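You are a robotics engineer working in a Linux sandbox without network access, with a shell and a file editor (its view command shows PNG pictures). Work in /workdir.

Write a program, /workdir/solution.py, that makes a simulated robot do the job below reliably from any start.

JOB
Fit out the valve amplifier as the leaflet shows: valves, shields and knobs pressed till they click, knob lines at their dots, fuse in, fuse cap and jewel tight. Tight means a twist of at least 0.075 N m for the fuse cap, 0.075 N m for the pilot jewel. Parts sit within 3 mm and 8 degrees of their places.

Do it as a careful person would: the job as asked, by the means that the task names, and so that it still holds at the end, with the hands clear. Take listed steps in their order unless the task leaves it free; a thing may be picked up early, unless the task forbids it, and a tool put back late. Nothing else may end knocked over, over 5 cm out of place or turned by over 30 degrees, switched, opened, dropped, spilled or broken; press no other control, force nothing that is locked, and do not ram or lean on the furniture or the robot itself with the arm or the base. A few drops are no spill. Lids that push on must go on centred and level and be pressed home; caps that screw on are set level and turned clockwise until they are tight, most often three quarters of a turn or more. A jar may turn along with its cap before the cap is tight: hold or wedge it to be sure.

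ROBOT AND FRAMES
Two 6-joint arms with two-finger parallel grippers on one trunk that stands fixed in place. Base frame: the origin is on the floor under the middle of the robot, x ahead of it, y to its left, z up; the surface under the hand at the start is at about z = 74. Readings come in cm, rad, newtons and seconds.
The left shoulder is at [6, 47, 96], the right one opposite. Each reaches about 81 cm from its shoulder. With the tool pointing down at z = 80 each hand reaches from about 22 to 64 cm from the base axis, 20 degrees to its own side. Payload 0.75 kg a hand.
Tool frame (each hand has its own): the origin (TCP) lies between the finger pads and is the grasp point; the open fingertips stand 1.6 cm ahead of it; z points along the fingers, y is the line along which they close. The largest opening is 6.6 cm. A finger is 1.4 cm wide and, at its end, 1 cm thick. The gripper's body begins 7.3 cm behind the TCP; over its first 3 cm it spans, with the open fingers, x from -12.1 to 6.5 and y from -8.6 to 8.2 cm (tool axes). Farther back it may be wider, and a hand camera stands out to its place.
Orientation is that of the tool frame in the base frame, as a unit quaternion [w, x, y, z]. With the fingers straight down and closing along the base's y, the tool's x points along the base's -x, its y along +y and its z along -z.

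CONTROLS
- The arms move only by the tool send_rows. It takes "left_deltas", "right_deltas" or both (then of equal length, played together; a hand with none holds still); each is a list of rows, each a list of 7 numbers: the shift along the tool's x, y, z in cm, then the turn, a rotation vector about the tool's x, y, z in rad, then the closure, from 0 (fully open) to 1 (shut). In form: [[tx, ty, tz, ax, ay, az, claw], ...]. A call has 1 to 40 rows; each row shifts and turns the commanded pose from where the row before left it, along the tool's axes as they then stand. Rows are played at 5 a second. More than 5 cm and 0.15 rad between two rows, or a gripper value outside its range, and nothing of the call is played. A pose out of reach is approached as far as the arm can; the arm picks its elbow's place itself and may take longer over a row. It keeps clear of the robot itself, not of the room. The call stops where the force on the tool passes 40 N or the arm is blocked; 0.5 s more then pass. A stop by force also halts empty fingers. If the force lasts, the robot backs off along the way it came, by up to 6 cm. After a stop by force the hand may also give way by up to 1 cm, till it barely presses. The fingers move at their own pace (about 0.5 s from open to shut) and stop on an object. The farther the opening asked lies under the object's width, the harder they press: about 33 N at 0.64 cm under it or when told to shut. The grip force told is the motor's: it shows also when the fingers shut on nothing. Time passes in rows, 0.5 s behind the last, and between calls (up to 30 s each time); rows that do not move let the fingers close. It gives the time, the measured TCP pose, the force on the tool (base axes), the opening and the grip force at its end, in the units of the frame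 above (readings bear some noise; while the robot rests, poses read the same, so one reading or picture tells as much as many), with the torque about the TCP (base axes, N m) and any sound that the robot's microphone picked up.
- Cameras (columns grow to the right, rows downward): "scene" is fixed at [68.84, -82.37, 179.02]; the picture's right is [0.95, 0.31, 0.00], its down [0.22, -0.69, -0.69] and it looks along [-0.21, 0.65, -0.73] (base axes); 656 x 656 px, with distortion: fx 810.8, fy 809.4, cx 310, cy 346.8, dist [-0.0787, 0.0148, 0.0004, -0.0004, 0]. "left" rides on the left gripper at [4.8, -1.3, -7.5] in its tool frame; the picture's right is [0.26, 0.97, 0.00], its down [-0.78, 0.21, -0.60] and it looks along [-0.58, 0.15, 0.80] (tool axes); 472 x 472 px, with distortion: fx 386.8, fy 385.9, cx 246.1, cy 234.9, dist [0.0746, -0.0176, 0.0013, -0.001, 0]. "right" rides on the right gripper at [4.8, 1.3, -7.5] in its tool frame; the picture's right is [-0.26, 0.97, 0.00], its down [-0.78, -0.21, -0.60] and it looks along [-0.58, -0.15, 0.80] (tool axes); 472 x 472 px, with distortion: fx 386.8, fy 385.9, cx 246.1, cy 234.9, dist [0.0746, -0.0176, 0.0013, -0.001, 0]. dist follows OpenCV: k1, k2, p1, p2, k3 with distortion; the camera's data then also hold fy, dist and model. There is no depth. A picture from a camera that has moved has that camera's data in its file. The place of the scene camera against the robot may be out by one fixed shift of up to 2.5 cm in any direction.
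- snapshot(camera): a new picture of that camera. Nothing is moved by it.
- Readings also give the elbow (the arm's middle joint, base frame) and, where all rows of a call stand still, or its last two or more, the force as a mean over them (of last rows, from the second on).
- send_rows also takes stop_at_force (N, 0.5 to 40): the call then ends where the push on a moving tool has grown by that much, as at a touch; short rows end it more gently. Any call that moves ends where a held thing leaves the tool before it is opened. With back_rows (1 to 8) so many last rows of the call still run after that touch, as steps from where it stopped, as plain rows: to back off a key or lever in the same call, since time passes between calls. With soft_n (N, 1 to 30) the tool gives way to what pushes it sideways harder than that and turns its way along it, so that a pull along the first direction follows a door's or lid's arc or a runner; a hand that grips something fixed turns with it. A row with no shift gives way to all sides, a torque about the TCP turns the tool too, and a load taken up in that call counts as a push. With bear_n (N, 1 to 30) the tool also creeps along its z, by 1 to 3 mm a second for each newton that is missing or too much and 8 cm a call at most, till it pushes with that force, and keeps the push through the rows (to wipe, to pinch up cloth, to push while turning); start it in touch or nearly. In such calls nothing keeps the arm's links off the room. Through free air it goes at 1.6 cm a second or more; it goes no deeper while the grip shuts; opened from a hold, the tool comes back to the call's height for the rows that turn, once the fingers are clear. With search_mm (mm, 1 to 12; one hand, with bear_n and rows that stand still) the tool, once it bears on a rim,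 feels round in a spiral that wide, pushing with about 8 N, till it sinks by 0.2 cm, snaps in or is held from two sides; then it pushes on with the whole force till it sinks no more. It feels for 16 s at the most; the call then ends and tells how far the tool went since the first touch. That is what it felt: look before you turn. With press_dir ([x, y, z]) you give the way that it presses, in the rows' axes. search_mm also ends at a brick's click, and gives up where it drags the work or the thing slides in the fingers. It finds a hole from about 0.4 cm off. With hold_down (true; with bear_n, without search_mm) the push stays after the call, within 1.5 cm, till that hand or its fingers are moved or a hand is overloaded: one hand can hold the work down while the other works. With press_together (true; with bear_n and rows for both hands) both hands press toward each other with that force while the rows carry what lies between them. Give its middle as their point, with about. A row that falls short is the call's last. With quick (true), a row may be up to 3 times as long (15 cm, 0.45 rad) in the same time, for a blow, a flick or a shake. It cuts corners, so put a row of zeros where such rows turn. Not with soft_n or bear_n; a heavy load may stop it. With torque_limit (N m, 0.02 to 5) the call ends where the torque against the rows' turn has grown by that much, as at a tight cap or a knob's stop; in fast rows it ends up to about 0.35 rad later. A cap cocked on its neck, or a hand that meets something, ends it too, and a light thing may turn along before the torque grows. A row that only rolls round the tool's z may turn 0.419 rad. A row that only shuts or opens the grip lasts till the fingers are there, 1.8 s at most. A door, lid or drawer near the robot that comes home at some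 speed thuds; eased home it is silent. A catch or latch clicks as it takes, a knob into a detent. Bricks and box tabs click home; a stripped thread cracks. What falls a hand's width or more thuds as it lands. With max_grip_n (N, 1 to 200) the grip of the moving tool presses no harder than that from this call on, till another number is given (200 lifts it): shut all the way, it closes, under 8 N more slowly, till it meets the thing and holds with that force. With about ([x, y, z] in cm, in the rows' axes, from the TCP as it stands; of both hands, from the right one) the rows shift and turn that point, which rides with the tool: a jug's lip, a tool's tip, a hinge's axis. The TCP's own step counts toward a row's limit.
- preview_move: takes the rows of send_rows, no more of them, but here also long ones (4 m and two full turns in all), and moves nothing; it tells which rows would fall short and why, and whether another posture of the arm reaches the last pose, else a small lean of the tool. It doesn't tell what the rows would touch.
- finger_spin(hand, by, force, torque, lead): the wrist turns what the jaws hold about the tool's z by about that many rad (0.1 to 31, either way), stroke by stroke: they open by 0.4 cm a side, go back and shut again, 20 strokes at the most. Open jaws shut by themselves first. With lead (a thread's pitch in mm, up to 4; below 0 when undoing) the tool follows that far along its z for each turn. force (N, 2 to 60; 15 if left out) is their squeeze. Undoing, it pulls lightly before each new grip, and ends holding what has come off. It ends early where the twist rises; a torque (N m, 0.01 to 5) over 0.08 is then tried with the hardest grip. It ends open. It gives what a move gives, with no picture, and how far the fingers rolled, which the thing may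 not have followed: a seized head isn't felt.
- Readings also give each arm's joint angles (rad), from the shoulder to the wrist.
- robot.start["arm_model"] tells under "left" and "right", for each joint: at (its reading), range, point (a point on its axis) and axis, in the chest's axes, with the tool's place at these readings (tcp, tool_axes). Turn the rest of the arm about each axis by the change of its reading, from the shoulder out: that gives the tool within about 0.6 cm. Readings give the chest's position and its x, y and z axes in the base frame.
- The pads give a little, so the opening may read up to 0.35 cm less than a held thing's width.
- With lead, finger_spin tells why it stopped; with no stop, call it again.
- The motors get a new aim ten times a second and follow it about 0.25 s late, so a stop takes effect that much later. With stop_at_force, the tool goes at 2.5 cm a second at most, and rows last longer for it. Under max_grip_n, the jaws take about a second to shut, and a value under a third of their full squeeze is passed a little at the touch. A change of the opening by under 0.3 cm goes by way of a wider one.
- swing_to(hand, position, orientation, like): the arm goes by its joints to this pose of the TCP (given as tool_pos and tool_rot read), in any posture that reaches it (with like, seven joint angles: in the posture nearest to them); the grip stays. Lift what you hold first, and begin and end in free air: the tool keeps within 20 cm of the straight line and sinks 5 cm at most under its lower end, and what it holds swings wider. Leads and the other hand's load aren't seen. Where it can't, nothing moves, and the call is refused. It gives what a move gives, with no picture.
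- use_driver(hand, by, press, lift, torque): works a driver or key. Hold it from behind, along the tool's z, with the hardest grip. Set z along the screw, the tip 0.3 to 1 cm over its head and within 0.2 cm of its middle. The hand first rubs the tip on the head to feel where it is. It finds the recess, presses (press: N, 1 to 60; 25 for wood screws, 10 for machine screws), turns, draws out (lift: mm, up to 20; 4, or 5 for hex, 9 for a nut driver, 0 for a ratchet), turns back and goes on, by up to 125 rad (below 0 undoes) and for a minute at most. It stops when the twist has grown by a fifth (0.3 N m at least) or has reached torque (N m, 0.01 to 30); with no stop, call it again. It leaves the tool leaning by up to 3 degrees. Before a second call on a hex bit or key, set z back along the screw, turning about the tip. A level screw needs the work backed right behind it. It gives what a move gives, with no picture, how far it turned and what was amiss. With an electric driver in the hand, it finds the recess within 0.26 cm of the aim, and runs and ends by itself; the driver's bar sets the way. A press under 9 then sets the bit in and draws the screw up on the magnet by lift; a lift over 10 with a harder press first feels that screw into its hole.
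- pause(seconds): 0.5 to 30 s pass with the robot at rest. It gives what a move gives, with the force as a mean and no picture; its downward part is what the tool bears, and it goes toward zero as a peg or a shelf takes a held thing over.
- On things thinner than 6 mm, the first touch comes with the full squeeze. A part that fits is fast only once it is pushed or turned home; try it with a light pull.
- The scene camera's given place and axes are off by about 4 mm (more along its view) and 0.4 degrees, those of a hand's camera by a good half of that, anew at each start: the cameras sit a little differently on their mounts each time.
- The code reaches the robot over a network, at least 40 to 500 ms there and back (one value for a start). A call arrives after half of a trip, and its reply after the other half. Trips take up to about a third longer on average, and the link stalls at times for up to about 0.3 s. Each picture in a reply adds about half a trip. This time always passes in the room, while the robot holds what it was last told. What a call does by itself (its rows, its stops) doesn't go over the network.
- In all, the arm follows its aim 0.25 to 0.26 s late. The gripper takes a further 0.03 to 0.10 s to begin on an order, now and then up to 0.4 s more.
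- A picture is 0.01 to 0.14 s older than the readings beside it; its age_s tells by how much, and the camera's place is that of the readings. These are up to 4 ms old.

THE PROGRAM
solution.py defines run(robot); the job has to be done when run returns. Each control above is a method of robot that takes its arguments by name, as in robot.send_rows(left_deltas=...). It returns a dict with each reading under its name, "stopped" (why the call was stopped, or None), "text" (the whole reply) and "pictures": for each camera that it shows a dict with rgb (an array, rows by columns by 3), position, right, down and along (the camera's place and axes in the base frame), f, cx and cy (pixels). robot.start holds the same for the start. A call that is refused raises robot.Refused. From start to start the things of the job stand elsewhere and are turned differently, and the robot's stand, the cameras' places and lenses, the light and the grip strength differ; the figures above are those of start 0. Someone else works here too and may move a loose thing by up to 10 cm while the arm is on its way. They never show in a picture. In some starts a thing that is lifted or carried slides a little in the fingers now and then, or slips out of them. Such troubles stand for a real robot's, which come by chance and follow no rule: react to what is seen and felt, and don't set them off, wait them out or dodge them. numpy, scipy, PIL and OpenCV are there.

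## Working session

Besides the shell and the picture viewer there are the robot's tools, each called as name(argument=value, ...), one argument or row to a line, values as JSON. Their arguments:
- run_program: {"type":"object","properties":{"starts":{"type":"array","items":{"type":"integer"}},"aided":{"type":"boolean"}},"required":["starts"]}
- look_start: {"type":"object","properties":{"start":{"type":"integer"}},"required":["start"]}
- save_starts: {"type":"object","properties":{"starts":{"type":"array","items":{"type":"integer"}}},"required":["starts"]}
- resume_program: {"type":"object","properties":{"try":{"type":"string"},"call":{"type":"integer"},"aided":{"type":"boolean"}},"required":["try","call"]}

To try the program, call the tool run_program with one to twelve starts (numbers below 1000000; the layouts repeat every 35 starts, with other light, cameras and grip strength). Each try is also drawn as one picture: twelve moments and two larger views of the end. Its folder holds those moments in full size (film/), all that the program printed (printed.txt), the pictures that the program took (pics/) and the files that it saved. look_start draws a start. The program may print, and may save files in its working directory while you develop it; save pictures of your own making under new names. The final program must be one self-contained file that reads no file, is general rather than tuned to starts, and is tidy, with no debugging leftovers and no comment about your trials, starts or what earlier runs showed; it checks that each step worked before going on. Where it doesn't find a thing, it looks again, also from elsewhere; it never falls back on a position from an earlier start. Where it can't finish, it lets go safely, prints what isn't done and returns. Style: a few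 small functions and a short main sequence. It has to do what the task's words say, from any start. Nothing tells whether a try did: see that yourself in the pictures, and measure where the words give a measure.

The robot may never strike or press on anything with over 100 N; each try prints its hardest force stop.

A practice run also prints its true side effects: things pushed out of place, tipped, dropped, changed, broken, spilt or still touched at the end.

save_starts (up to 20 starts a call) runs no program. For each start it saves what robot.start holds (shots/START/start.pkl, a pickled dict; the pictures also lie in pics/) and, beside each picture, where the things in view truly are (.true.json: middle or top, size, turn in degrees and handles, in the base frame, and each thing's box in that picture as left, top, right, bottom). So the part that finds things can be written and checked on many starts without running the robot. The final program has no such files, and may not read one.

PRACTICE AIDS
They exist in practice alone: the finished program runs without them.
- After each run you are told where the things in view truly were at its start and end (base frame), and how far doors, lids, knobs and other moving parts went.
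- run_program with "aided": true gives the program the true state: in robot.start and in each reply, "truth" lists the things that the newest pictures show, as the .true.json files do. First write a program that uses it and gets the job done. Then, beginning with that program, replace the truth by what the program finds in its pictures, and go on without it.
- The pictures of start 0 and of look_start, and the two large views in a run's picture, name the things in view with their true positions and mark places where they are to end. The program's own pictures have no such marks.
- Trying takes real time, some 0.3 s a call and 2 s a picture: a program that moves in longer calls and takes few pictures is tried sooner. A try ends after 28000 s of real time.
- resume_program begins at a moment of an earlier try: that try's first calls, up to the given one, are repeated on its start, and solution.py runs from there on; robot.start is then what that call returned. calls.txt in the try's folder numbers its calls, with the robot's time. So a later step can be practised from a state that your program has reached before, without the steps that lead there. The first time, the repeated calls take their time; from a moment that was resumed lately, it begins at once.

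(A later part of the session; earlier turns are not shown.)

```bash
cd /workdir && cat src/a_geom.py src/b_rig.py src/c_arm.py
```

```text
"""Fit out the valve amplifier. Lengths are in cm, angles in rad, poses are 4 x 4 matrices."""
from collections import Counter, namedtuple
from contextlib import suppress
from copy import copy
from functools import cached_property

import cv2
import numpy as np
from scipy.ndimage import gaussian_filter1d, map_coordinates, maximum_filter, maximum_filter1d, minimum_filter1d
from scipy.sparse.csgraph import dijkstra
from scipy.spatial.transform import Rotation

DEG = np.pi / 180
UP = np.array([0.0, 0.0, 1.0])


# ---------------------------------------------------------------- geometry

def shift(x=0.0, y=0.0, z=0.0):
    T = np.tile(np.eye(4), np.broadcast(x, y, z).shape + (1, 1))
    T[..., 0, 3], T[..., 1, 3], T[..., 2, 3] = x, y, z
    return T


def turn(axis, angle):
    i, j = {'x': (1, 2), 'y': (2, 0), 'z': (0, 1)}[axis]
    T = np.tile(np.eye(4), np.shape(angle) + (1, 1))
    T[..., i, i] = T[..., j, j] = np.cos(angle)
    T[..., j, i], T[..., i, j] = np.sin(angle), -np.sin(angle)
    return T


def step(v):
    """The pose that shifts by v[:3] and turns by the rotation vector v[3:]."""
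    T = shift(*v[:3])
    T[:3, :3] = cv2.Rodrigues(np.array(v[3:], float))[0]
    return T


def gap(A, B):
    """The step, in A's axes, that leads from A to B."""
    D = inv(A) @ B
    return np.r_[D[:3, 3], Rotation.from_matrix(D[:3, :3]).as_rotvec()]


def place(T, points):
    return np.asarray(points, float) @ np.swapaxes(T[..., :3, :3], -1, -2) + T[..., None, :3, 3]


def grid(*axes):
    return np.stack(np.meshgrid(*axes, indexing='ij'), -1).reshape(-1, len(axes))


def unit(v):
    return v / norm(v)


def wrap(angle):
    return (angle + np.pi) % (2 * np.pi) - np.pi


inv, norm = np.linalg.inv, np.linalg.norm


# ---------------------------------------------------------------- kinematics

SIDE = {'left': -1, 'right': 1}
UPPER_ARM, FOREARM, HAND, ELBOW_SET = 30.587, 30.0, 19.975, 0.196
JOINT_MIN = np.array([-3.05, -1.815, 0.035, -3.05, -1.83, -3.05])
JOINT_MAX = np.array([3.05, 1.222, 3.107, 3.05, 2.2, 3.05])


def shoulder(hand):
    return np.array([6.0, -47.0 * SIDE[hand], 96.0])


def forward(hand, q):
    s, q = SIDE[hand], np.moveaxis(q, -1, 0)
    return (shift(*shoulder(hand)) @ turn('z', s * q[0]) @ turn('y', q[1] + ELBOW_SET) @ shift(z=UPPER_ARM)
            @ turn('y', q[2] - ELBOW_SET) @ shift(z=FOREARM) @ turn('z', s * q[3]) @ turn('y', q[4])
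            @ turn('z', s * q[5]) @ shift(z=HAND))


def inverse(hand, T):
    """Joint angles for tool poses; an arm that falls short comes out stretched straight."""
    s, wrist = SIDE[hand], T[..., :3, 3] - HAND * T[..., :3, 2] - shoulder(hand)
    far, waist = norm(wrist, axis=-1), np.arctan2(wrist[..., 1], wrist[..., 0])
    bend = np.arccos(np.clip((far ** 2 - UPPER_ARM ** 2 - FOREARM ** 2) / (2 * UPPER_ARM * FOREARM), -1, 1))
    lean = np.arccos(wrist[..., 2] / far) - np.arctan2(FOREARM * np.sin(bend), UPPER_ARM + FOREARM * np.cos(bend))
    M = turn('y', -lean - bend) @ turn('z', -waist) @ T
    return np.stack([s * waist, lean - ELBOW_SET, bend + ELBOW_SET, s * np.arctan2(M[..., 1, 2], M[..., 0, 2]),
                     np.arccos(np.clip(M[..., 2, 2], -1, 1)), s * np.arctan2(M[..., 2, 1], -M[..., 2, 0])], -1)


def read_pose(reply, hand):
    T = shift(*reply[hand + '_tool_pos'])
    T[:3, :3] = Rotation.from_quat(np.roll(reply[hand + '_tool_rot'], -1)).as_matrix()
    return T


def camera_pose(picture):
    T = shift(*picture['position'])
    T[:3, :3] = Rotation.from_matrix(np.c_[picture['right'], picture['down'], picture['along']]).as_matrix()
    return T


# ---------------------------------------------------------------- the gripper's body

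PAD = shift(0.37, 0, 1.0)
FINGER = np.array([[-7.5, -2.5, 3.0, 0.6, 2.7], [-5.0, -2.4, 2.9, 0.6, 2.7], [-3.0, -1.7, 2.3, 0.35, 2.4],
                   [0.0, -0.8, 1.4, 0.0, 0.9], [1.68, -0.1, 0.93, 0.0, 0.15]])  # z, x from, x to, y from, y to
BLOCKS = [([-2.5, -7.7, -10.3], [2.8, 7.7, -7.3]), ([3.4, -2.6, -9.2], [6.5, 2.6, -6.4]),
          ([-12.1, -2.6, -14.0], [-4.0, 2.6, -9.5]), ([-3.3, -3.3, -23.0], [3.3, 3.3, -11.0])]
BODY = np.concatenate([grid(*(np.linspace(a, b, 2 + int((b - a) / 2.2)) for a, b in zip(*block))) for block in BLOCKS])


def finger_section(z):
    return [np.interp(z, FINGER[:, 0], FINGER[:, i]) for i in range(1, 5)]


def hand_points(opening):
    """Points that outline the gripper, and the room that each of them needs."""
    z, across, out, side = grid([1.68, 1.0, 0.2, -0.8, -2, -3.2, -4.5, -6], [0, 0.5, 1], [0, 1], [-1, 1]).T
    x0, x1, y0, y1 = finger_section(z)
    points = np.r_[np.c_[x0 + across * (x1 - x0), side * (opening / 2 + y0 + out * (y1 - y0)), z], BODY]
    return points, np.interp(points[:, 2], [-8, -3, 1.68], [0.5, 0.3, 0.1])


def in_fingers(points, opening, margin):
    x, y, z = np.moveaxis(points, -1, 0)
    (x0, x1, y0, y1), y = finger_section(z), abs(y) - opening / 2
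    return (z < 1.68 + margin) & (x > x0 - margin) & (x < x1 + margin) & (y > y0 - margin / 3) & (y < y1 + margin)


# ---------------------------------------------------------------- cameras and calibration

TABLE, PLATE = 74.0, 79.7
LABELS = [('PILOT', -11.21, -7.89, 2.36), ('GAIN', -6.21, -7.89, 1.98), ('BASS', -1.69, -7.89, 2.21),
          ('MIDDLE', 2.81, -7.89, 3.18), ('TREBLE', 7.29, -7.89, 3.36), ('VOLUME', 11.77, -7.89, 3.46),
          ('FUSE', -11.0, -2.19, 2.11), ('PRE 1', -4.21, -2.09, 2.38), ('PRE 2', 2.84, -2.09, 2.33),
          ('PRE 3', 9.86, -2.09, 2.33), ('RECT', -4.2, 3.13, 2.19), ('POWER', 0.78, 3.13, 3.01),
          ('POWER', 5.58, 3.13, 3.01)] + [('.', -6.2 + 4.5 * i, -3.95, 0.54) for i in range(5)]


class View:
    """A picture, freed of its lens distortion, together with the best known pose of its camera."""
    WAYS = 12

    def __init__(self, picture, pose):
        self.pose, self.size = pose, len(picture['rgb'])
        self.lens = np.array([[picture['f'], 0, picture['cx']], [0, picture['fy'], picture['cy']], [0, 0, 1]])
        u, v = cv2.initUndistortRectifyMap(self.lens, np.array(picture['dist'], float), None, self.lens,
                                           (self.size, self.size), cv2.CV_32FC1)
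        self.rgb = cv2.remap(picture['rgb'], u, v, cv2.INTER_CUBIC, borderMode=cv2.BORDER_REPLICATE)
        self.valid = np.pad(((np.minimum(u, v) > 2) & (np.maximum(u, v) < self.size - 3))[1:-1, 1:-1], 1)

    def moved(self, pose):
        twin = copy(self)
        twin.pose = pose
        return twin

    def pixels(self, points, pose=None):
        pose = self.pose if pose is None else pose
        h = (points - pose[:3, 3]) @ pose[:3, :3] @ self.lens.T
        return h[..., :2] / np.maximum(h[..., 2:], 0.1)

    def sample(self, image, points, *layer):
        u, v = np.moveaxis(np.clip(self.pixels(points), 0, self.size - 1).astype(int), -1, 0)
        return image[(*layer, v, u)]

    def flat(self, image, frame, half_x, half_y, scale):
        """The image as it lies on the xy plane of a frame, with scale pixels to the cm."""
        nx, ny = round(half_x * scale), round(half_y * scale)
        warp = self.lens @ (inv(self.pose) @ frame)[:3, [0, 1, 3]] @ [[1, 0, -nx], [0, 1, -ny], [0, 0, scale]]
        return cv2.warpPerspective(image, warp, (2 * nx + 1, 2 * ny + 1), flags=cv2.WARP_INVERSE_MAP | 1)

    def shows(self, points):
        """Which points lie in the picture and are not behind the camera's own fingers."""
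        local, eye = place(self.eye @ inv(self.pose), points), self.eye[:3, 3]
        far = norm(local - eye, axis=1)[:, None]
        probes = eye + (local - eye) / far * np.minimum(np.linspace(2, 12, 26)[:, None, None], far - 0.1)
        return self.sample(self.valid, points) & ~in_fingers(probes, self.opening, 0.0).any(0)

    @cached_property
    def free(self):
        """The pixels that show the room rather than the fingers."""
        cover = np.zeros((self.size, self.size), np.uint8)
        for side in (-1, 1):
            corners = [(x, side * (self.opening / 2 + y), z) for z, *xy in FINGER[1:] for x in xy[:2] for y in xy[2:]]
            cv2.fillConvexPoly(cover, cv2.convexHull(np.int32(self.pixels(np.array(corners), self.eye))), 1)
        return self.valid & (maximum_filter(cover, 11) == 0)

    @cached_property
    def edges(self):
        """For each direction, how far a pixel stands out as a sharp edge (0 to 255)."""
        image, (x, y) = np.sqrt(self.rgb.astype(np.float32) + 20), np.meshgrid(*[np.arange(-5, 6)] * 2)
        maps = []
        for angle in np.arange(self.WAYS) * np.pi / self.WAYS:
            across, along = x * np.cos(angle) + y * np.sin(angle), y * np.cos(angle) - x * np.sin(angle)
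            kernel = across * np.exp(-across ** 2 / 1.5 - along ** 2 / 10)
            slope = cv2.filter2D(image, -1, kernel / (kernel * across).sum())
            slope = np.sqrt(cv2.transform(slope * slope, np.ones((1, 3))))
            maps.append(np.clip(slope / (cv2.GaussianBlur(slope, (0, 0), 3.0) + 0.04) - 0.9, 0, 1.7) * 150)
        return np.array(maps, np.uint8)

    @cached_property
    def coarse(self):
        """The edges, widened, and less what any direction would find there."""
        wide = maximum_filter(self.edges, (1, 5, 5))
        return np.int8((wide - 0.8 * wide.mean(0)) / 2) * self.free

    @cached_property
    def busy(self):
        return maximum_filter(cv2.blur(self.edges.max(0), (5, 5)), 25) > 60

    def across(self, points, ways):
        """Pixels of edge points, the edges' normals in the picture and the numbers of their directions."""
        uv = self.pixels(points)
        normal = (self.pixels(points + 0.02 * ways) - uv)[:, ::-1] * [1, -1]
        normal /= norm(normal, axis=1)[:, None] + 1e-12
        return uv, normal, np.rint(np.arctan2(normal[:, 1], normal[:, 0]) / np.pi * self.WAYS).astype(int) % self.WAYS


def lettering(text, width, scale):
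    """A label of the chassis as a flat picture."""
    ink = np.zeros((120, 600), np.uint8)
    if text == '.':
        cv2.circle(ink, (60, 60), 50, 255, -1)
    cv2.putText(ink, text, (20, 80), cv2.FONT_HERSHEY_SIMPLEX, 2.0, 255, 8)
    x, y, w, h = cv2.boundingRect(ink)
    ink = cv2.resize(ink[y:y + h, x:x + w][::-1], (round(width * 100), 54 if text == '.' else 60))
    ink = cv2.GaussianBlur(np.pad(ink, 60).astype(np.float32), (0, 0), 50 / scale + 2)
    size = [2 * round(half * scale) + 1 for half in (width / 2 + 0.2, 0.5)]
    warp = np.c_[np.eye(2) * 100 / scale, (np.array(ink.shape[::-1]) - 1) / 2 - (np.array(size) - 1) * 50 / scale]
    return cv2.warpAffine(ink, warp, size, flags=cv2.WARP_INVERSE_MAP | cv2.INTER_LINEAR)


def best_match(image, pattern):
    """Score and offset from the middle, in pixels, of the best match of a pattern."""
    grain = np.random.default_rng(0).normal(0, 0.004, image.shape).astype(np.float32)
    score = np.pad(cv2.matchTemplate(image + grain, pattern, cv2.TM_CCOEFF_NORMED), 1, constant_values=-1)
    j, i = np.unravel_index(score.argmax(), score.shape)
    fine = [(a - c) / (2 * (a - 2 * b + c) - 1e-9) for a, b, c in (score[j, i - 1:i + 2], score[j - 1:j + 2, i])]
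    return score[j, i], np.array([i, j]) + fine - (np.array(score.shape[::-1]) - 1) / 2


def find_board(view, image, pattern, height, scale, around):
    """Score and pose (x, y, yaw) of a flat pattern anywhere within 36 cm of a point."""
    found = []
    for yaw in np.arange(-180, 180, 3) * DEG:
        frame = shift(*around[:2], height) @ turn('z', yaw)
        score, offset = best_match(view.flat(image, frame, 36, 36, scale), pattern)
        found.append((score, np.r_[place(frame, [np.r_[offset / scale, 0]])[0, :2], yaw]))
    return max(found, key=lambda f: f[0])


def redness(rgb):
    red, green, _ = cv2.split(np.float32(rgb))
    return np.clip((red - green) / (red + green + 12), 0.05, 0.3) - 0.1


def plate_pattern(scale):
    x, y = np.meshgrid(np.arange(-15.5, 15.51, 1 / scale), np.arange(-10.5, 10.51, 1 / scale))
    red = ((abs(x) < 14) & (abs(y) < 9) & ~((y > 2.5) & (abs(x) > 7.8))).astype(np.float32)
    for _, lx, ly, width in LABELS:
        red[(abs(x - lx) < width / 2) & (abs(y - ly) < 0.35)] = 0.2
    for sx, sy in [(0.8, 5.8), (5.6, 5.8), (-4.2, 0.2), (2.8, 0.2), (9.8, 0.2), (-11, -0.4)]:
        red[np.hypot(x - sx, y - sy) < 1.7] = 0
    return cv2.GaussianBlur(red, (0, 0), 1)


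def find_labels(view, chassis, reach):
    """Places on the chassis and pixels of the labels seen within reach of where they are expected."""
    red, green, _ = cv2.split(np.float32(view.rgb))
    white, scale, found = np.minimum((green + 6) / (red + 12), 1), 10 if reach > 0.6 else 25, []
    for text, x, y, width in LABELS:
        frame = chassis @ shift(x, y)
        ends = view.pixels(place(frame, [[-width / 2, 0, 0], [width / 2, 0, 0]]))
        if ends.min() < 10 or ends.max() > view.size - 11 or (text == '.' and reach > 0.6):
            continue
        patch = view.flat(white, frame, width / 2 + 0.2 + reach, 0.5 + reach, scale)
        score, offset = best_match(patch, lettering(text, width, scale))
        if score > (0.85 if text == '.' else 0.62) and abs(offset).max() < reach * scale - 1:
            found.append([x, y, 0, *view.pixels(place(frame, [np.r_[offset / scale, 0]]))[0], score])
    return np.array(found).reshape(-1, 6)


def solve(residual, x, spread, rounds=6):
    """Robust Gauss-Newton fit about a prior x with covariance spread: result, covariance, residuals."""
    prior, stiff, x = x, inv(spread), x.copy()
    for k in range(rounds):
        r = residual(x)
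        J = np.array([residual(x + d) - r for d in np.eye(len(x)) * 1e-4]).T / 1e-4
        weight = 1 / (1 + (r / max(2.0, 2 * np.median(abs(r)))) ** 2)
        H = J.T * weight @ J + stiff
        x -= np.linalg.solve(H, J.T @ (weight * r) + stiff @ (x - prior))
    return x, inv(H), residual(x)


class Rig:
    """Kalman estimate of each arm's joint offsets and camera mount, and of the chassis pose."""
    ARM = np.r_[0.02, 0.03, 0.03, 0.04, 0.06, 0.04, [0.2] * 3, [0.006] * 3]
    CREEP = np.r_[0.01, 0.01, 0.0005]
    SHOT = np.r_[[0.03] * 3, [0.0015] * 3]

    def __init__(self, start):
        self.mount = {h: inv(read_pose(start, h)) @ camera_pose(start['pictures'][h]) for h in SIDE}
        self.x, self.spread = np.zeros(27), np.diag(np.r_[self.ARM, self.ARM, self.CREEP] ** 2)

    def offsets(self, hand, x=None):
        return (self.x if x is None else x)[12 * (hand == 'right'):][:12]

    def chassis(self, x=None):
        x = self.x if x is None else x
        return shift(*x[24:26], PLATE) @ turn('z', x[26])

    def tool(self, hand, q, x=None):
        return forward(hand, q + self.offsets(hand, x)[:6])

    def eye(self, hand, x=None):
        """The camera's pose in the tool frame."""
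        return self.mount[hand] @ step(self.offsets(hand, x)[6:])

    def view(self, hand, picture, opening):
        q = inverse(hand, camera_pose(picture) @ inv(self.mount[hand]))
        view = View(picture, self.tool(hand, q) @ self.eye(hand))
        view.hand, view.q, view.eye, view.opening, view.labels = hand, q, self.eye(hand), opening, 0
        return view

    def match(self, view, pose, reaches):
        """Fit the estimate to the labels found from a guess of the view's pose; the first result counts them."""
        n, chassis = len(self.x), self.chassis()
        spread = np.diag(np.r_[np.zeros(24), self.CREEP, self.SHOT] ** 2)
        spread[:n, :n] += self.spread

        def camera(x):
            return self.tool(view.hand, view.q, x) @ self.eye(view.hand, x) @ step(x[n:])

        for reach in reaches:
            found = find_labels(view.moved(pose), chassis, reach)
            if len(found) < (4 if reach > 0.6 else 2):
                return 0, None, None, None
            x, after, misses = solve(lambda x: (view.pixels(place(self.chassis(x), found[:, :3]), camera(x))
                                                - found[:, 3:5]).ravel() / 0.3, np.r_[self.x, np.zeros(6)], spread)
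            pose, chassis = camera(x), self.chassis(x)
        good = int((norm(misses.reshape(-1, 2), axis=1) < 4).sum())
        view.shot=x[n:]/self.SHOT  #DBG
        return good * (good >= 0.6 * len(found)), x[:n], after[:n, :n], pose

    def learn(self, view, wide=False):
        """Refine the estimate and the view's pose by the labels in it; wide searches for labels that are far off."""
        best = 0, None, None, None
        for pan in sorted(grid(*[np.arange(-10, 11, 5) * DEG] * 2), key=norm)[:25 if wide else 1]:
            found = self.match(view, view.pose @ step([0, 0, 0, *pan, 0]), (1.8, 0.8, 0.4) if wide else (0.4,))
            best = max(best, found, key=lambda f: f[0])
            if best[0] >= 11:
                break
        if best[0] >= (8 if wide else 2):
            view.labels, self.x, self.spread, view.pose = best
        return view.labels


# ---------------------------------------------------------------- arms

class Arm:
    """One arm, steered by its joints, with the lag that friction and weight cause in each of them made up for."""
    SAG, SAG_BY_REACH = np.array([[0, -27, -3, -1, -2, 0], [0, -24, 10, 0, 0, 0]]) / 1000
    SLACK, SLACK_BY_REACH = np.array([[2.3, 20, 7.5, 2.5, 4, 2], [0, 7, 0, 0, 0, 0]]) / 1000
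    DOUBT = np.array([1.5, 6, 4, 2, 2.5, 2]) / 1000
    STIFFNESS = np.array([43, 265, 227, 10, 37, 10.4])  # N m a rad
    SHARES = np.array([0.02, 0.1, 0.003, 1, 1, 0.3])
    SUPPLE = STIFFNESS < 100

    def __init__(self, robot, rig, hand):
        self.robot, self.rig, self.hand = robot, rig, hand
        self.claw, self.sag, self.part, self.hold, self.views = 0.0, self.SAG, None, None, []
        self.heard, self.clicks = '', 0
        self.note(robot.start)
        self.take_charge()

    def note(self, reply):
        self.reply, self.q = reply, inverse(self.hand, read_pose(reply, self.hand))
        self.opening, sound = reply[self.hand + '_opening'], str(reply.get('heard', ''))
        self.heard += sound
        self.clicks += sound.count('snap') - sound.count('pop')

    @property
    def pose(self):
        return self.rig.tool(self.hand, self.q)

    @property
    def holding(self):
        return self.part is not None and self.part.shape.thickness - 0.33 < self.opening < 2 * self.part.shape.radius + 0.3

    @property
    def clicked(self):
        """Whether a part was heard to snap in, and not to pop out again since."""
        return self.heard.rfind('snap') > self.heard.rfind('pop')

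    def joints(self, pose):
        return inverse(self.hand, pose) - self.rig.offsets(self.hand)[:6]

    def miss(self, pose):
        """The way from the tip, which is the foot of a held part or else between the pads, to its place at a pose."""
        return ((pose - self.pose) @ self.tip)[:3, 3]

    @property
    def tip(self):
        return PAD if self.part is None or self.part.seat else self.hold

    def levers(self, point):
        """How a point that rides with the tool moves with each joint."""
        places = (forward(self.hand, self.q + np.r_[np.zeros((1, 6)), np.eye(6) * 1e-5]) @ point)[:, :3, 3]
        return (places[1:] - places[0]).T / 1e-5

    def lag(self, q, way):
        """How far the aim must lead each joint while that rises (way 1), rests (0) or falls (-1)."""
        reach = np.sin(q[1] + ELBOW_SET) - 0.7
        return self.sag + self.SAG_BY_REACH * reach + way * (self.SLACK + self.SLACK_BY_REACH * reach)

    def take_charge(self):
        """Order the arm to where it is, so that its aim is known again after the robot has changed it."""
        self.aim, self.adrift, self.played = np.clip(self.q + self.lag(self.q, 0), JOINT_MIN, JOINT_MAX), True, 0
        pose = forward(self.hand, self.aim)
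        with suppress(self.robot.Refused):
            self.note(self.robot.swing_to(
                hand=self.hand, position=pose[:3, 3].tolist(), like=np.insert(self.aim, 2, 0).tolist(),
                orientation=np.roll(Rotation.from_matrix(pose[:3, :3]).as_quat(), 1).tolist()))
            self.adrift = bool(self.reply['stopped'])
        LOG('charge REFUSED') if self.adrift else 0  #DBG

    def refresh(self):
        """Take charge anew before fine work, since the robot's aim strays over many rows."""
        if self.played > 90:
            self.take_charge()

    def send(self, aims, rest=1, **options):
        """Play joint aims, one a row where they lie close enough; False if the robot stopped short."""
        aims = [self.aim, *(np.clip(aim, JOINT_MIN, JOINT_MAX) for aim in aims)]
        poses = forward(self.hand, np.array(aims[:1] + [q for a, b in zip(aims, aims[1:]) for q in self.rows(a, b, 4.2)]))
        rows = [[*map(float, gap(a, b)), self.claw] for a, b in zip(poses, poses[1:])]
        rows, stopped = rows + [[0.0] * 6 + [self.claw]] * rest, False
        self.played += len(rows)
        while rows and not stopped:
            self.note(self.robot.send_rows(**{self.hand + '_deltas': rows[:40]}, **options))
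            rows, stopped = rows[40:], bool(self.reply['stopped'])
            self.adrift |= stopped or 'out of reach' in self.reply['text']
        self.aim = aims[-1]
        if self.adrift:
            self.take_charge()
        return not stopped and abs(aims[-1] - self.q).max() < 0.3

    def rows(self, start, goal, pace):
        poses = forward(self.hand, np.linspace(start, goal, 5))
        size = np.array([gap(a, b) for a, b in zip(poses, poses[1:])]) * 4
        count = 1 + int(max(norm(size[:, :3], axis=1).max() / pace, norm(size[:, 3:], axis=1).max() / 0.13))
        return list(np.linspace(start, goal, count + 1)[1:])

    def follow(self, path, pace=3.0, free=True, rest=1):
        """Go through joint postures at pace cm a row, taking up the slack of a joint before it reverses."""
        aims, at, aim, run = [self.aim], self.q, self.aim, np.zeros(6)
        for q in path:
            way = np.sign(q - at) * (abs(q - at) > 6e-4)
            lag = np.where(way, self.lag(q, way), aim - at)
            if abs(at + lag - aim).max() > 0.012:
                aims.append(aim + 0.85 * (at + lag - aim))
            aims += self.rows(aims[-1], q + lag, pace)
            at, aim, run = q, q + lag, np.where(run * way > 0, run, 0) + q - at
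        easing = [aims[-2] + (aim - aims[-2]) * share for share in (0.55, 0.82, 0.95)] if rest else []
        done = self.send(aims[1:-1] + easing + [aim], rest)
        if done and free and rest and np.allclose(self.aim, aim):
            surprise = np.clip(aim - self.q - self.lag(self.q, way), -2 * self.DOUBT, 2 * self.DOUBT)
            self.sag = np.clip(self.sag + 0.5 * surprise * (abs(run * way) > 3 * self.DOUBT),
                               self.SAG - 3.5 * self.DOUBT, self.SAG + 3.5 * self.DOUBT)
        return done

    def line(self, pose, pace=1.2):
        """Move the tool straight to a pose."""
        start, way = self.pose, gap(self.pose, pose)
        count = 1 + int(norm(way[:3]) / 1.5 + norm(way[3:]) / 0.15)
        return self.follow([self.joints(start @ step(way * (i + 1) / count)) for i in range(count)], pace)

    def nudge(self, way):
        """Shift the tip a little, sideways by the wrist, which has the least slack; False if that was stopped."""
        levers, lead = self.levers(self.tip), self.aim - self.q
        shares = self.SHARES * [1, not 0 < way[2] < 0.15, 1, 1, 1, 1]
        want = shares * (np.linalg.solve(levers * shares @ levers.T + np.diag([5, 5, 5 + 999 * (not shares[1])]), way) @ levers)
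        sense = np.sign(want) * (abs(want) > 0.0004)
        edge = self.lag(self.q, sense)
        lead = sense * np.maximum(sense * lead, sense * edge - self.DOUBT / 2) + (sense == 0) * (0.7 * lead + 0.3 * edge)
        lead = np.clip(lead, self.lag(self.q, -1) - 2.5 * self.DOUBT, self.lag(self.q, 1) + 2.5 * self.DOUBT)
        return self.send([self.q + lead + want * share for share in (0.4, 0.7, 0.85)])

    def settle(self, pose, tolerance=0.1, tries=4):
        """Creep up on a pose close by; tells how far off the tip remains."""
        for _ in range(tries):
            way = self.miss(pose)
            if norm(way * [1, 1, 0.5]) < tolerance:
                break
            if not (self.line(pose) if norm(way) > 0.6 else self.nudge(way)):
                return np.inf
        return norm(self.miss(pose))

    def reach(self, pose, tolerance=0.1, pace=1.2):
        """Go straight toward a pose and creep the last bit; tells how far off the pads remain."""
        self.refresh()
        way = gap(pose, self.pose)
        far = max(norm(way[:3]), 10 * norm(way[3:]))
        if far > 0.8 and not self.line(pose @ step(way * 0.2 / far), pace):
            return np.inf
        return self.settle(pose, tolerance)

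    def grip(self, width=0.0, **options):
        self.claw = float(np.clip(1 - width / 6.6, 0, 1))
        self.send([], 2, **options)

    def push(self, force):
        """What to add to a joint aim so that the fingertips push down with a force."""
        return -self.levers(PAD)[2] / 100 * force / self.STIFFNESS

    def look(self, wide=False):
        picture = self.robot.snapshot(camera=self.hand)['pictures'][self.hand]
        view = self.rig.view(self.hand, picture, self.opening)
        self.rig.learn(view, wide)
        note_picture(self, picture, view)  #DBG
        self.views = self.views[-2:] + [view]
        return view
```

```bash
cd /workdir && cat src/d_shape.py src/e_world.py src/f_move.py src/g_see.py
```

```text
# ---------------------------------------------------------------- round shapes and their edges in a picture

def dome(radius, start, top):
    return [(radius * np.cos(a), start + (top - start) * np.sin(a)) for a in np.arange(0, 90, 18) * DEG] + [(0, top)]


class Shape:
    """A body of revolution: (radius, height) corners from foot to top, rings that mark it, a core seen through it."""

    def __init__(self, profile, rings=(), core=(0, 0, 0)):
        self.profile = corner = np.array(profile, float)
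        self.radius, self.height = corner.max(0)
        along = np.diff(corner, axis=0)
        length = norm(along, axis=1)
        along /= length[:, None]
        normal, spacing = along[:, ::-1] * [1, -1], min(0.4, 0.12 + self.height / 20, self.radius / 2)
        self.sides = np.array([[*(corner[i] + along[i] * length[i] * (k + 0.5) / n), *normal[i]]
                               for i in range(len(along)) if normal[i, 0] > 0.2
                               for n in [max(1, round(length[i] / spacing))] for k in range(n)]
                              + [[core[0], h, 1, 0] for h in np.arange(*core[1:], spacing)])
        rims = [(*corner[i + 1], *normal[i], *normal[i + 1]) for i in range(len(along) - 1)]
        rims += [(*ring, *ring[2:]) for ring in rings]
        self.rims = np.array([[*rim, 2 * np.pi * (k + 0.5) / n, i >= len(along) - 1] for i, rim in enumerate(rims)
                              for n in [round(2 * np.pi * rim[0] / spacing) + 3] for k in range(n)])
        self.levels = np.linspace(0, self.height, 80)
        self.girth = np.array([max(np.interp(h, b[:, 1], b[:, 0]) for b in (corner[i:i + 2] for i in range(len(along)))
                                   if b[0, 1] <= h <= b[1, 1]) for h in self.levels])
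        self.thickness = 2 * self.radius_at(self.height / 2)

    def radius_at(self, height):
        return np.interp(height, self.levels, self.girth, -1, -1)

    def edges(self, pose, eye):
        """Points and directions of the edges that the shape at this pose shows to an eye."""
        ex, ey, up = place(inv(pose), [eye])[0]
        out = max(np.hypot(ex, ey), 1e-6)
        r, h, nr, nh = self.sides.T
        cos = (r - nh * (up - h) / nr) / out
        r, h, nr, nh, cos = (np.tile(v[abs(cos) < 0.95], 2) for v in (r, h, nr, nh, cos))
        sin = np.sqrt(1 - cos ** 2) * np.repeat([1, -1], len(cos) // 2)
        points, ways = np.c_[r * cos, r * sin, h], np.c_[-nh * cos, -nh * sin, nr]
        r, h, ar, ah, br, bh, angle, mark = self.rims.T
        cos, sin = np.cos(angle), np.sin(angle)
        below, above = (a * (out * cos - r) + b * (up - h) > 0 for a, b in ((ar, ah), (br, bh)))
        sharp, convex = (ar * br + ah * bh < 0.8) | (mark > 0), ar * bh - ah * br > 0
        seen = (below & above & sharp) | ((below != above) & convex)
        points = np.r_[points, np.c_[r * cos, r * sin, h][seen]]
        ways = np.r_[ways, np.c_[-sin, cos, 0 * r][seen]]
        rays = [out, 0, up] - points
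        probes = points + rays / norm(rays, axis=1)[:, None] * np.geomspace(0.15, 6, 10)[:, None, None]
        seen = (np.hypot(probes[..., 0], probes[..., 1]) > self.radius_at(probes[..., 2]) - 0.04).all(0)
        seen |= np.hypot(*points.T[:2]) < self.radius_at(points[:, 2]) - 0.2 - 9 * (ways[:, 2] < 1)
        frame = pose @ turn('z', np.arctan2(ey, ex))
        return place(frame, points[seen]), ways[seen] @ frame[:3, :3].T


def big_valve(top):
    return Shape([(0, 0), (0.9, 0), (0.97, 0.3), (0.97, 1.1), (1.6, 1.1), (1.6, 3.1), (1.48, 3.15),
                  *dome(1.48, top - 1.3, top)], core=(0.93, 4.2, top - 2.3))


SHAPES = {
    'rectifier': big_valve(9.3),
    'power': big_valve(7.9),
    'preamp': Shape([(0, 0), (0.62, 0), (0.62, 0.7), (1.05, 0.7), *dome(1.05, 4.6, 5.5)], core=(0.67, 1.9, 3.6)),
    'shield': Shape([(0, 0), (1.3, 0), (1.3, 6.2), (0, 6.2)], [(0.7, 6.2, 0, 1)]),
    'fuse': Shape([(0, 0), (0.3, 0), (0.3, 3.2), (0, 3.2)], [(0.3, 0.6, 1, 0), (0.3, 2.6, 1, 0)]),
    'cap': Shape([(0, 0), (1.05, 0), (1.05, 2.2), (0, 2.2)], [(0.62, 0, 0, -1)]),
    'jewel': Shape([(0, 0), (1.04, 0), (1.04, 1.38), (0.76, 1.38), (0.76, 1.62), (0.39, 2.12), (0, 2.12)]),
    'knob': Shape([(0, 0), (1.3, 0), (1.3, 0.3), (1.0, 0.3), (1.0, 1.7), (0, 1.7)], [(0.3, 0, 0, -1)]),
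}


RACK_TOP, RACK_HALF = 75.6, (8.5, 14.4)
LEAFLET_FACE, LEAFLET_HALF = turn('x', 61 * DEG) @ shift(21, 15.2), (21, 15.2)


# ---------------------------------------------------------------- what stands where

# Seats on the chassis in the leaflet's order, with the height of the rim and that of the seated part's foot.
Seat = namedtuple('Seat', 'kind x y rim foot')
SEATS = [Seat(*seat) for seat in (
         [('rectifier', -4.2, 5.8, 1.15, 0.0), ('power', 0.8, 5.8, 1.15, 0.0), ('power', 5.6, 5.8, 1.15, 0.0)]
         + [('preamp', x, 0.2, 0.97, 0.2) for x in (-4.2, 2.8, 9.8)]
         + [('shield', x, 0.2, 0.97, 0.12) for x in (-4.2, 2.8, 9.8)]
         + [('fuse', -11.0, -0.4, 2.15, 0.3), ('cap', -11.0, -0.4, 2.15, 1.35), ('jewel', -11.2, -5.8, 1.05, 0.3)]
         + [('knob', -6.2 + 4.5 * i, -5.8, 1.1, 0.1) for i in range(5)])]
BIG, SCREWED, TURNED = ('rectifier', 'power'), ('cap', 'jewel'), ('cap', 'jewel', 'knob')
# Holes in the rack: kind, the x of each, their y and their depth.
RACK_HOLES = [(kind, (-5.65, 0, 5.65), y, depth) for kind, y, depth in
              [('rectifier', 12, 1.1), ('power', 12, 1.1), ('preamp', 2.4, 0.7)]] + [('fuse', (0,), -2.4, 1.2)]
SOCKET_RADIUS = {'rectifier': 1.6, 'power': 1.6, 'preamp': 1.15, 'fuse': 0.65, 'jewel': 0.7, 'knob': 0.3}


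class Part:
    def __init__(self, kind, pose):
        self.kind, self.pose, self.seat, self.strokes, self.done = kind, pose, None, 0, False

    @property
    def shape(self):
        return SHAPES[self.kind]

    @property
    def middle(self):
        return (self.pose @ shift(z=self.shape.height / 2))[:3, 3]

    @property
    def lying(self):
        return abs(self.pose[2, 2]) < 0.5

    @property
    def solid(self):
        return cylinder(self.pose, self.shape.radius, self.shape.height)


def box(frame, low, high, rounded=False):
    return inv(frame @ shift(*np.add(low, high) / 2)), np.subtract(high, low) / 2, rounded


def cylinder(frame, radius, height):
    return box(frame, [-radius, -radius, 0], [radius, radius, height], True)


def clearance(solids, points, reach=3.0):
    """Distance of points from the nearest solid, negative inside, and at most reach."""
    flat = np.float32(points).reshape(-1, 3)
    least = np.full(len(flat), reach, np.float32)
    if len(flat):
        low, high, flat = flat.min(0), flat.max(0), np.ascontiguousarray(flat.T)
        for into, half, rounded in solids:
            if (abs(into[:3] @ [*(low + high) / 2, 1]) < abs(into[:3, :3]) @ (high - low) / 2 + half + reach).all():
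                x, y, z = np.float32(into[:3, :3]) @ flat + np.float32(into[:3, 3:])
                a, b, c = np.float32(half)
                side = np.sqrt(x * x + y * y) - a if rounded else np.maximum(abs(x) - a, abs(y) - b)
                least = np.minimum(least, np.maximum(side, abs(z) - c))
    return least.reshape(np.shape(points)[:-1])


class World:
    """The robot's arms and all that has been seen on the bench."""

    def __init__(self, robot):
        self.rig = Rig(robot.start)
        self.arms = {hand: Arm(robot, self.rig, hand) for hand in SIDE}
        self.parts, self.ghosts, self.lost_at = [], [], None
        self.table = self.rack = self.leaflet = None
        self.rig.x[24:] = 60, -15, -45 * DEG

    def seat(self, seat):
        return self.rig.chassis() @ shift(seat.x, seat.y, seat.foot)

    def seated(self, seat):
        return next((part for part in self.parts if part.seat == seat), None)

    def loose(self, kind):
        return [part for part in self.parts if part.kind == kind and not part.seat]

    def furniture(self):
        """The chassis, the leaflet and the wall; what is not yet found gets generous room."""
        chassis = self.rig.chassis()
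        solids = [box(shift(), [-30, -70, 80], [19, 70, 87]), box(chassis, [-14, -9, -6], [14, 9, 0]),
                  box(chassis, [-13.3, 2.3, 0], [-7.3, 9, 5.8]), box(chassis, [8.3, 3.3, 0], [13.5, 8.7, 4.6])]
        if self.leaflet is None:
            solids.append(box(chassis @ shift(0, 11, -6) @ turn('x', 61 * DEG), [-22, 0, -20], [40, 33, 0]))
        else:
            solids.append(box(self.leaflet @ LEAFLET_FACE, [-21, -15.2, -4], [21, 15.2, 0]))
        table = chassis @ shift(-26, -3, -4.1) if self.table is None else self.table
        return solids + [box(table, [-70, 27.3, 10], [70, 40, 15.5]), box(table, [-70, 32.5, -2], [70, 60, 90])]

    def fixtures(self):
        return self.furniture() + [cylinder(self.rig.chassis() @ shift(x, y), SOCKET_RADIUS[kind], rim)
                                   for kind, x, y, rim, _ in SEATS if kind in SOCKET_RADIUS]

    def solids(self, skip=None):
        rack = [] if self.rack is None else [box(self.rack, [-RACK_HALF[0], -RACK_HALF[1], -2], [*RACK_HALF, 0])]
        return self.fixtures() + rack + [part.solid for part in self.parts if part is not skip and part.pose is not None]

    def slack(self, poses, opening, skip=None, floor=TABLE, load=None, extra=()):
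        """The room to spare about the hand, and about the points of its load, at each of these tool poses."""
        points, need = hand_points(opening)
        if load is not None:
            points, need = np.r_[points, load], np.r_[need, np.zeros(len(load))]
        points = place(poses, points)
        return (np.minimum(clearance(self.solids(skip) + list(extra), points), points[..., 2] - floor) - need).min(-1)


# ---------------------------------------------------------------- getting about

SAFE_HEIGHT = 85.0  # no loose part stands taller


class Trouble(Exception):
    """A step did not work out."""


def strain(q):
    """How awkward postures are; infinite where the arm can't take them."""
    bend, margin = q[..., 2] - ELBOW_SET, np.minimum(q - JOINT_MIN, JOINT_MAX - q).min(-1)
    cost = (0.3 * q[..., 3] ** 2 + 0.04 * q[..., 5] ** 2 + 4 * np.maximum(0.6 - bend, 0)
            + 3 * np.maximum(0.45 - q[..., 4], 0) + 20 * np.maximum(0.12 - margin, 0))
    return np.where((bend > 0.22) & (margin > 0.015) & (q[..., 4] > 0.14) & (abs(q[..., 3]) < 1.9), cost, np.inf)


def moved_by(arm, pose, way):
    """The pose shifted, and drawn toward the shoulder as far as the arm's length demands."""
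    pose = shift(*way) @ pose
    wrist = pose[:3, 3] - HAND * pose[:3, 2] - shoulder(arm.hand)
    return shift(*wrist * min(0.0, 60.3 / norm(wrist) - 1)) @ pose


def load_points(arm):
    if arm.part is None:
        return None
    shape = arm.part.shape
    angle, height = grid(np.arange(6) * np.pi / 3, np.linspace(0, shape.height, 4)).T
    return place(arm.hold, np.c_[shape.radius * np.cos(angle), shape.radius * np.sin(angle), height])


def way_out(world, arm, pose, opening):
    """Poses that lead straight from a pose to above everything: upward if there is room, else the roomiest way."""
    slant, bearing = (grid([25, 50, 70], np.arange(0, 360, 30)) * DEG).T
    load, options = load_points(arm), []
    for way in [UP, -pose[:3, 2], *(turn('z', bearing) @ turn('y', slant))[:, :3, 2]]:
        poses = np.array([moved_by(arm, pose, way * far) for far in np.arange(0, 36, 1.2)])
        clear = world.slack(poses, opening, arm.part, SAFE_HEIGHT, load) > 0.8
        poses = poses[:clear.argmax() + 1 if clear.any() else None]
        room = np.minimum(world.slack(poses, opening, arm.part, TABLE, load), 0.4)
        worst = (room[1:].min(initial=0.4) + room.mean()) / 2
        options.append((worst - 0.15 * (1 - way[2]) - 9 * (not clear.any()), -len(options), poses))
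        if options[0][0] > 0.35:
            break
    return max(options)[2]


def find_path(world, arm, goal, opening):
    """Postures that lead up from where the hand is, across over everything, and down to the goal."""
    load, home, wide = load_points(arm), arm.joints(home_pose(arm.hand)), max(arm.opening, opening)
    others = [box(other.pose, [-13, -10, -26], [8, 10, 3]) for other in world.arms.values() if other is not arm]
    ends = way_out(world, arm, arm.pose, arm.opening), way_out(world, arm, goal, opening)

    def room(path):
        steps = np.concatenate([np.linspace(a, b, 2 + int(abs(b - a).max() / 0.05)) for a, b in zip(path, path[1:])])
        return world.slack(arm.rig.tool(arm.hand, steps), wide, arm.part, SAFE_HEIGHT, load, others).min()

    options = []
    for via, extra in grid([0, 1], [0, 2, 4, 7]):
        up, down = (list(arm.joints(np.array([*poses, *(moved_by(arm, poses[-1], 1.5 * UP * (i + 1)) for i in range(extra))])))
                    for poses in ends)
        across = [up[-1]] + [np.r_[home[:5], (up[-1][5] + down[-1][5]) / 2]] * via + [down[-1]]
        options.append((min(room(across), 0.7), -len(options), up[1:], across[1:], down[-2::-1]))
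        if options[-1][0] >= 0.7:
            break
    spare, _, *path = max(options)
    if spare < min(0.0, world.slack(arm.pose, wide, arm.part, TABLE)) - 0.3:
        raise Trouble('no free way')
    return path


def travel(world, arm, goal, opening=None):
    for other in world.arms.values():
        if other is not arm and norm(other.pose[:3, 3] - home_pose(other.hand)[:3, 3]) > 4:
            go(world, other, home_pose(other.hand))
    go(world, arm, goal, opening)


def go(world, arm, goal, opening=None):
    """Take the hand to a pose; with opening, set its fingers once it is up and clear."""
    up, across, down = find_path(world, arm, goal, opening or arm.opening)
    arrived = not up or arm.follow(up, 1.5, rest=0)
    if opening:
        arm.claw = 1 - opening / 6.6
    if not (arrived and arm.follow(across, 3.0 if arm.part else 4.0) and (not down or arm.follow(down, 1.5))):
        raise Trouble('the arm was stopped on its way')


def home_pose(hand):
    return shift(25, -36 * SIDE[hand], 107) @ turn('z', 30 * DEG * SIDE[hand]) @ turn('y', np.pi)


def look_at(world, target, distance, earlier=(), hands=SIDE, wide=False):
    """Take a picture of a point from a new direction; wide is for calibrating, with the wrist in a new posture."""
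    slant, bearing, roll = (grid([5, 18, 30, 42, 54], np.arange(0, 360, 30), np.arange(0, 360, 20)) * DEG).T
    cameras = (shift(*target) @ turn('z', bearing) @ turn('y', slant) @ shift(z=distance) @ turn('x', np.pi)
               @ turn('z', roll) @ turn('x', -10 * DEG))
    rays = target + (cameras[:, :3, 3] - target) * np.linspace(0.15, 0.7, 10)[:, None, None]
    base, options = 3 * (slant - 27 * DEG) ** 2 + 4 * (clearance(world.solids(), rays).min(0) < 0.8), []
    for view in earlier:
        near = norm(cameras[:, :3, 3] - target - distance * unit(view.pose[:3, 3] - target), axis=1) / distance
        base = base + 3 * np.exp(-(near / 0.45) ** 2)
    for hand in hands:
        arm, poses = world.arms[hand], cameras @ inv(world.rig.eye(hand))
        q = arm.joints(poses)
        cost = base + 0.5 * strain(q) + 0.1 * abs(q - arm.q).sum(-1)
        for view in earlier:
            cost = cost + 3 * wide * (view.hand == hand) * np.exp(-((q - view.q)[:, 3:] ** 2).sum(-1))
        best = np.argsort(cost)[:150]
        free = world.slack(poses[best], 6.6, None, SAFE_HEIGHT) > 1.0
        options += [(cost[i], i, arm.hand, poses[i]) for i in best[free] if cost[i] < np.inf][:1]
    if not options:
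        return look_at(world, target, distance + 3, earlier, hands, wide) if distance < 29 else None
    *_, hand, pose = min(options, key=lambda option: option[0])
    travel(world, world.arms[hand], pose, 6.6)
    return world.arms[hand].look(wide)


# ---------------------------------------------------------------- finding shapes in pictures

def in_sight(view, points, solids):
    """Which points the view shows, with neither fingers nor solids in front of them."""
    rays = view.pose[:3, 3] - points
    probes = points + rays / norm(rays, axis=1)[:, None] * np.r_[0.1, 0.8:16:1.2][:, None, None]
    return view.shows(points) & (clearance(solids, probes, 0.1) > -0.15).all(0)


def fit(shape, pose, views, frame, spread, solids=(), rounds=3):
    """Move a shape about a frame, within spread (cm, rad), till its edges meet those seen; gives pose and score."""
    spread, rng, moved = np.array(spread, float), np.random.default_rng(0), np.zeros(6)
    for k in range(rounds):
        now, width = frame @ step(moved) @ inv(frame) @ pose, spread * 0.45 ** k
        slopes, profiles, offsets = [], [], np.arange(-60, 61) * 0.5 * (2 if k == 0 else 1)
        for view in views:
            points, ways = shape.edges(now, view.pose[:3, 3])
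            seen = in_sight(view, points, solids)
            points, (uv, normal, way) = points[seen], view.across(points[seen], ways[seen])
            nudges = [place(frame @ step(moved + d) @ inv(step(moved)) @ inv(frame), points) for d in np.eye(6) * 1e-3]
            slopes.append(((view.pixels(np.array(nudges)) - uv) * normal).sum(-1).T * 1e3)
            u, v = np.moveaxis(uv[:, None] + offsets[:, None] * normal[:, None], -1, 0)
            profiles.append(map_coordinates(view.edges, [way[:, None] + 0 * u, v, u], np.float32, order=1) / 255)
        slopes, profiles = np.concatenate(slopes) / (offsets[1] - offsets[0]), np.concatenate(profiles)
        if len(profiles) < 12:
            return pose, 0.0
        best, rows = np.zeros(6), np.arange(len(profiles))
        for scale in (1.0, 0.5, 0.25):
            blur = max(0.6, 0.12 * scale * np.median(norm(slopes * width, axis=1)))
            smooth = gaussian_filter1d(profiles, blur)
            tries = best + np.r_[np.zeros((1, 6)), rng.normal(size=(250, 6))] * width * scale
            scores = smooth[rows, np.clip(np.rint(tries @ slopes.T).astype(int) + 60, 0, 120)].mean(1)
            ranks = np.argsort(scores * np.exp(-0.01 * (((moved + tries) / (spread + 1e-9)) ** 2).sum(1)))
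            best = tries[ranks[-1]] if scale > 0.25 else tries[ranks[-4:]].mean(0)
        moved += best
    score = profiles[rows, np.clip(np.rint(slopes @ best).astype(int) + 60, 0, 120)].sum() / (len(rows) + 10)
    return frame @ step(moved) @ inv(frame) @ pose, float(score)


def scan(shape, poses, shifts, views, solids=()):
    """How well the widened edges of the views suit a shape at each of some poses under each of some shifts."""
    scores = np.zeros((len(poses), len(shifts)))
    for view in views:
        for score, pose in zip(scores, poses):
            points, ways = shape.edges(pose, view.pose[:3, 3])
            seen = np.flatnonzero(in_sight(view, points, solids))
            few = seen[::1 + len(seen) // 80]
            hits = view.sample(view.coarse, points[few] + shifts[:, None], view.across(points[few], ways[few])[2])
            score += hits.sum(1) / (len(few) + 10) / 128
    return scores / len(views)


def apart(shape, poses, others):
    """How far the end of a shape that moves most is shifted from one pose to another."""
    return norm(place(poses - others, [[0, 0, 0], [0, 0, shape.height]]), axis=-1).max(-1)


def best_few(shape, poses, scores, count):
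    """The poses with the highest scores that differ clearly from each other."""
    for _ in range(count):
        best = poses[np.unravel_index(scores.argmax(), scores.shape)]
        scores = np.where(apart(shape, poses, best) < 0.5, -9, scores)
        yield best


def find_chassis(world):
    """Look about till the chassis shows, with its labels where they belong."""
    rig, views = world.rig, []
    rig.spread[24:, 24:] += np.diag([3, 3, 0.2]) ** 2
    for spot in [(58, -15), (56, -6), (58, -26), (64, -15), (48, -15)]:
        for view in filter(None, [look_at(world, np.array([*spot, PLATE]), 34, views, ['right'])]):
            views.append(view)
            guess, rig.x[24:] = rig.x[24:].copy(), find_board(view, redness(view.rgb), plate_pattern(3), PLATE, 3, spot)[1]
            if rig.learn(view, True):
                return views
            rig.x[24:] = guess
    raise Trouble('the chassis was not found')


def calibrate(world, hand, count):
    """Look at the labels from ever other sides till so many pictures have shown them well."""
    views = []
    for x, distance in [(-5, 28), (3, 24), (-4, 20), (5, 20), (-6, 26), (0, 22), (-8, 24), (-6, 30), (-7, 26), (-3, 30)]:
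        x, distance = (min(x, -5), max(distance, 24)) if hand == 'left' else (x, distance)
        views += filter(None, [look_at(world, (world.rig.chassis() @ shift(x, -3))[:3, 3], distance, views[-4:], [hand], True)])
        if sum(view.labels > 0 for view in views) == count:
            return [view for view in views if view.labels]
    raise Trouble(f'the {hand} camera does not make out the labels on the chassis')
```

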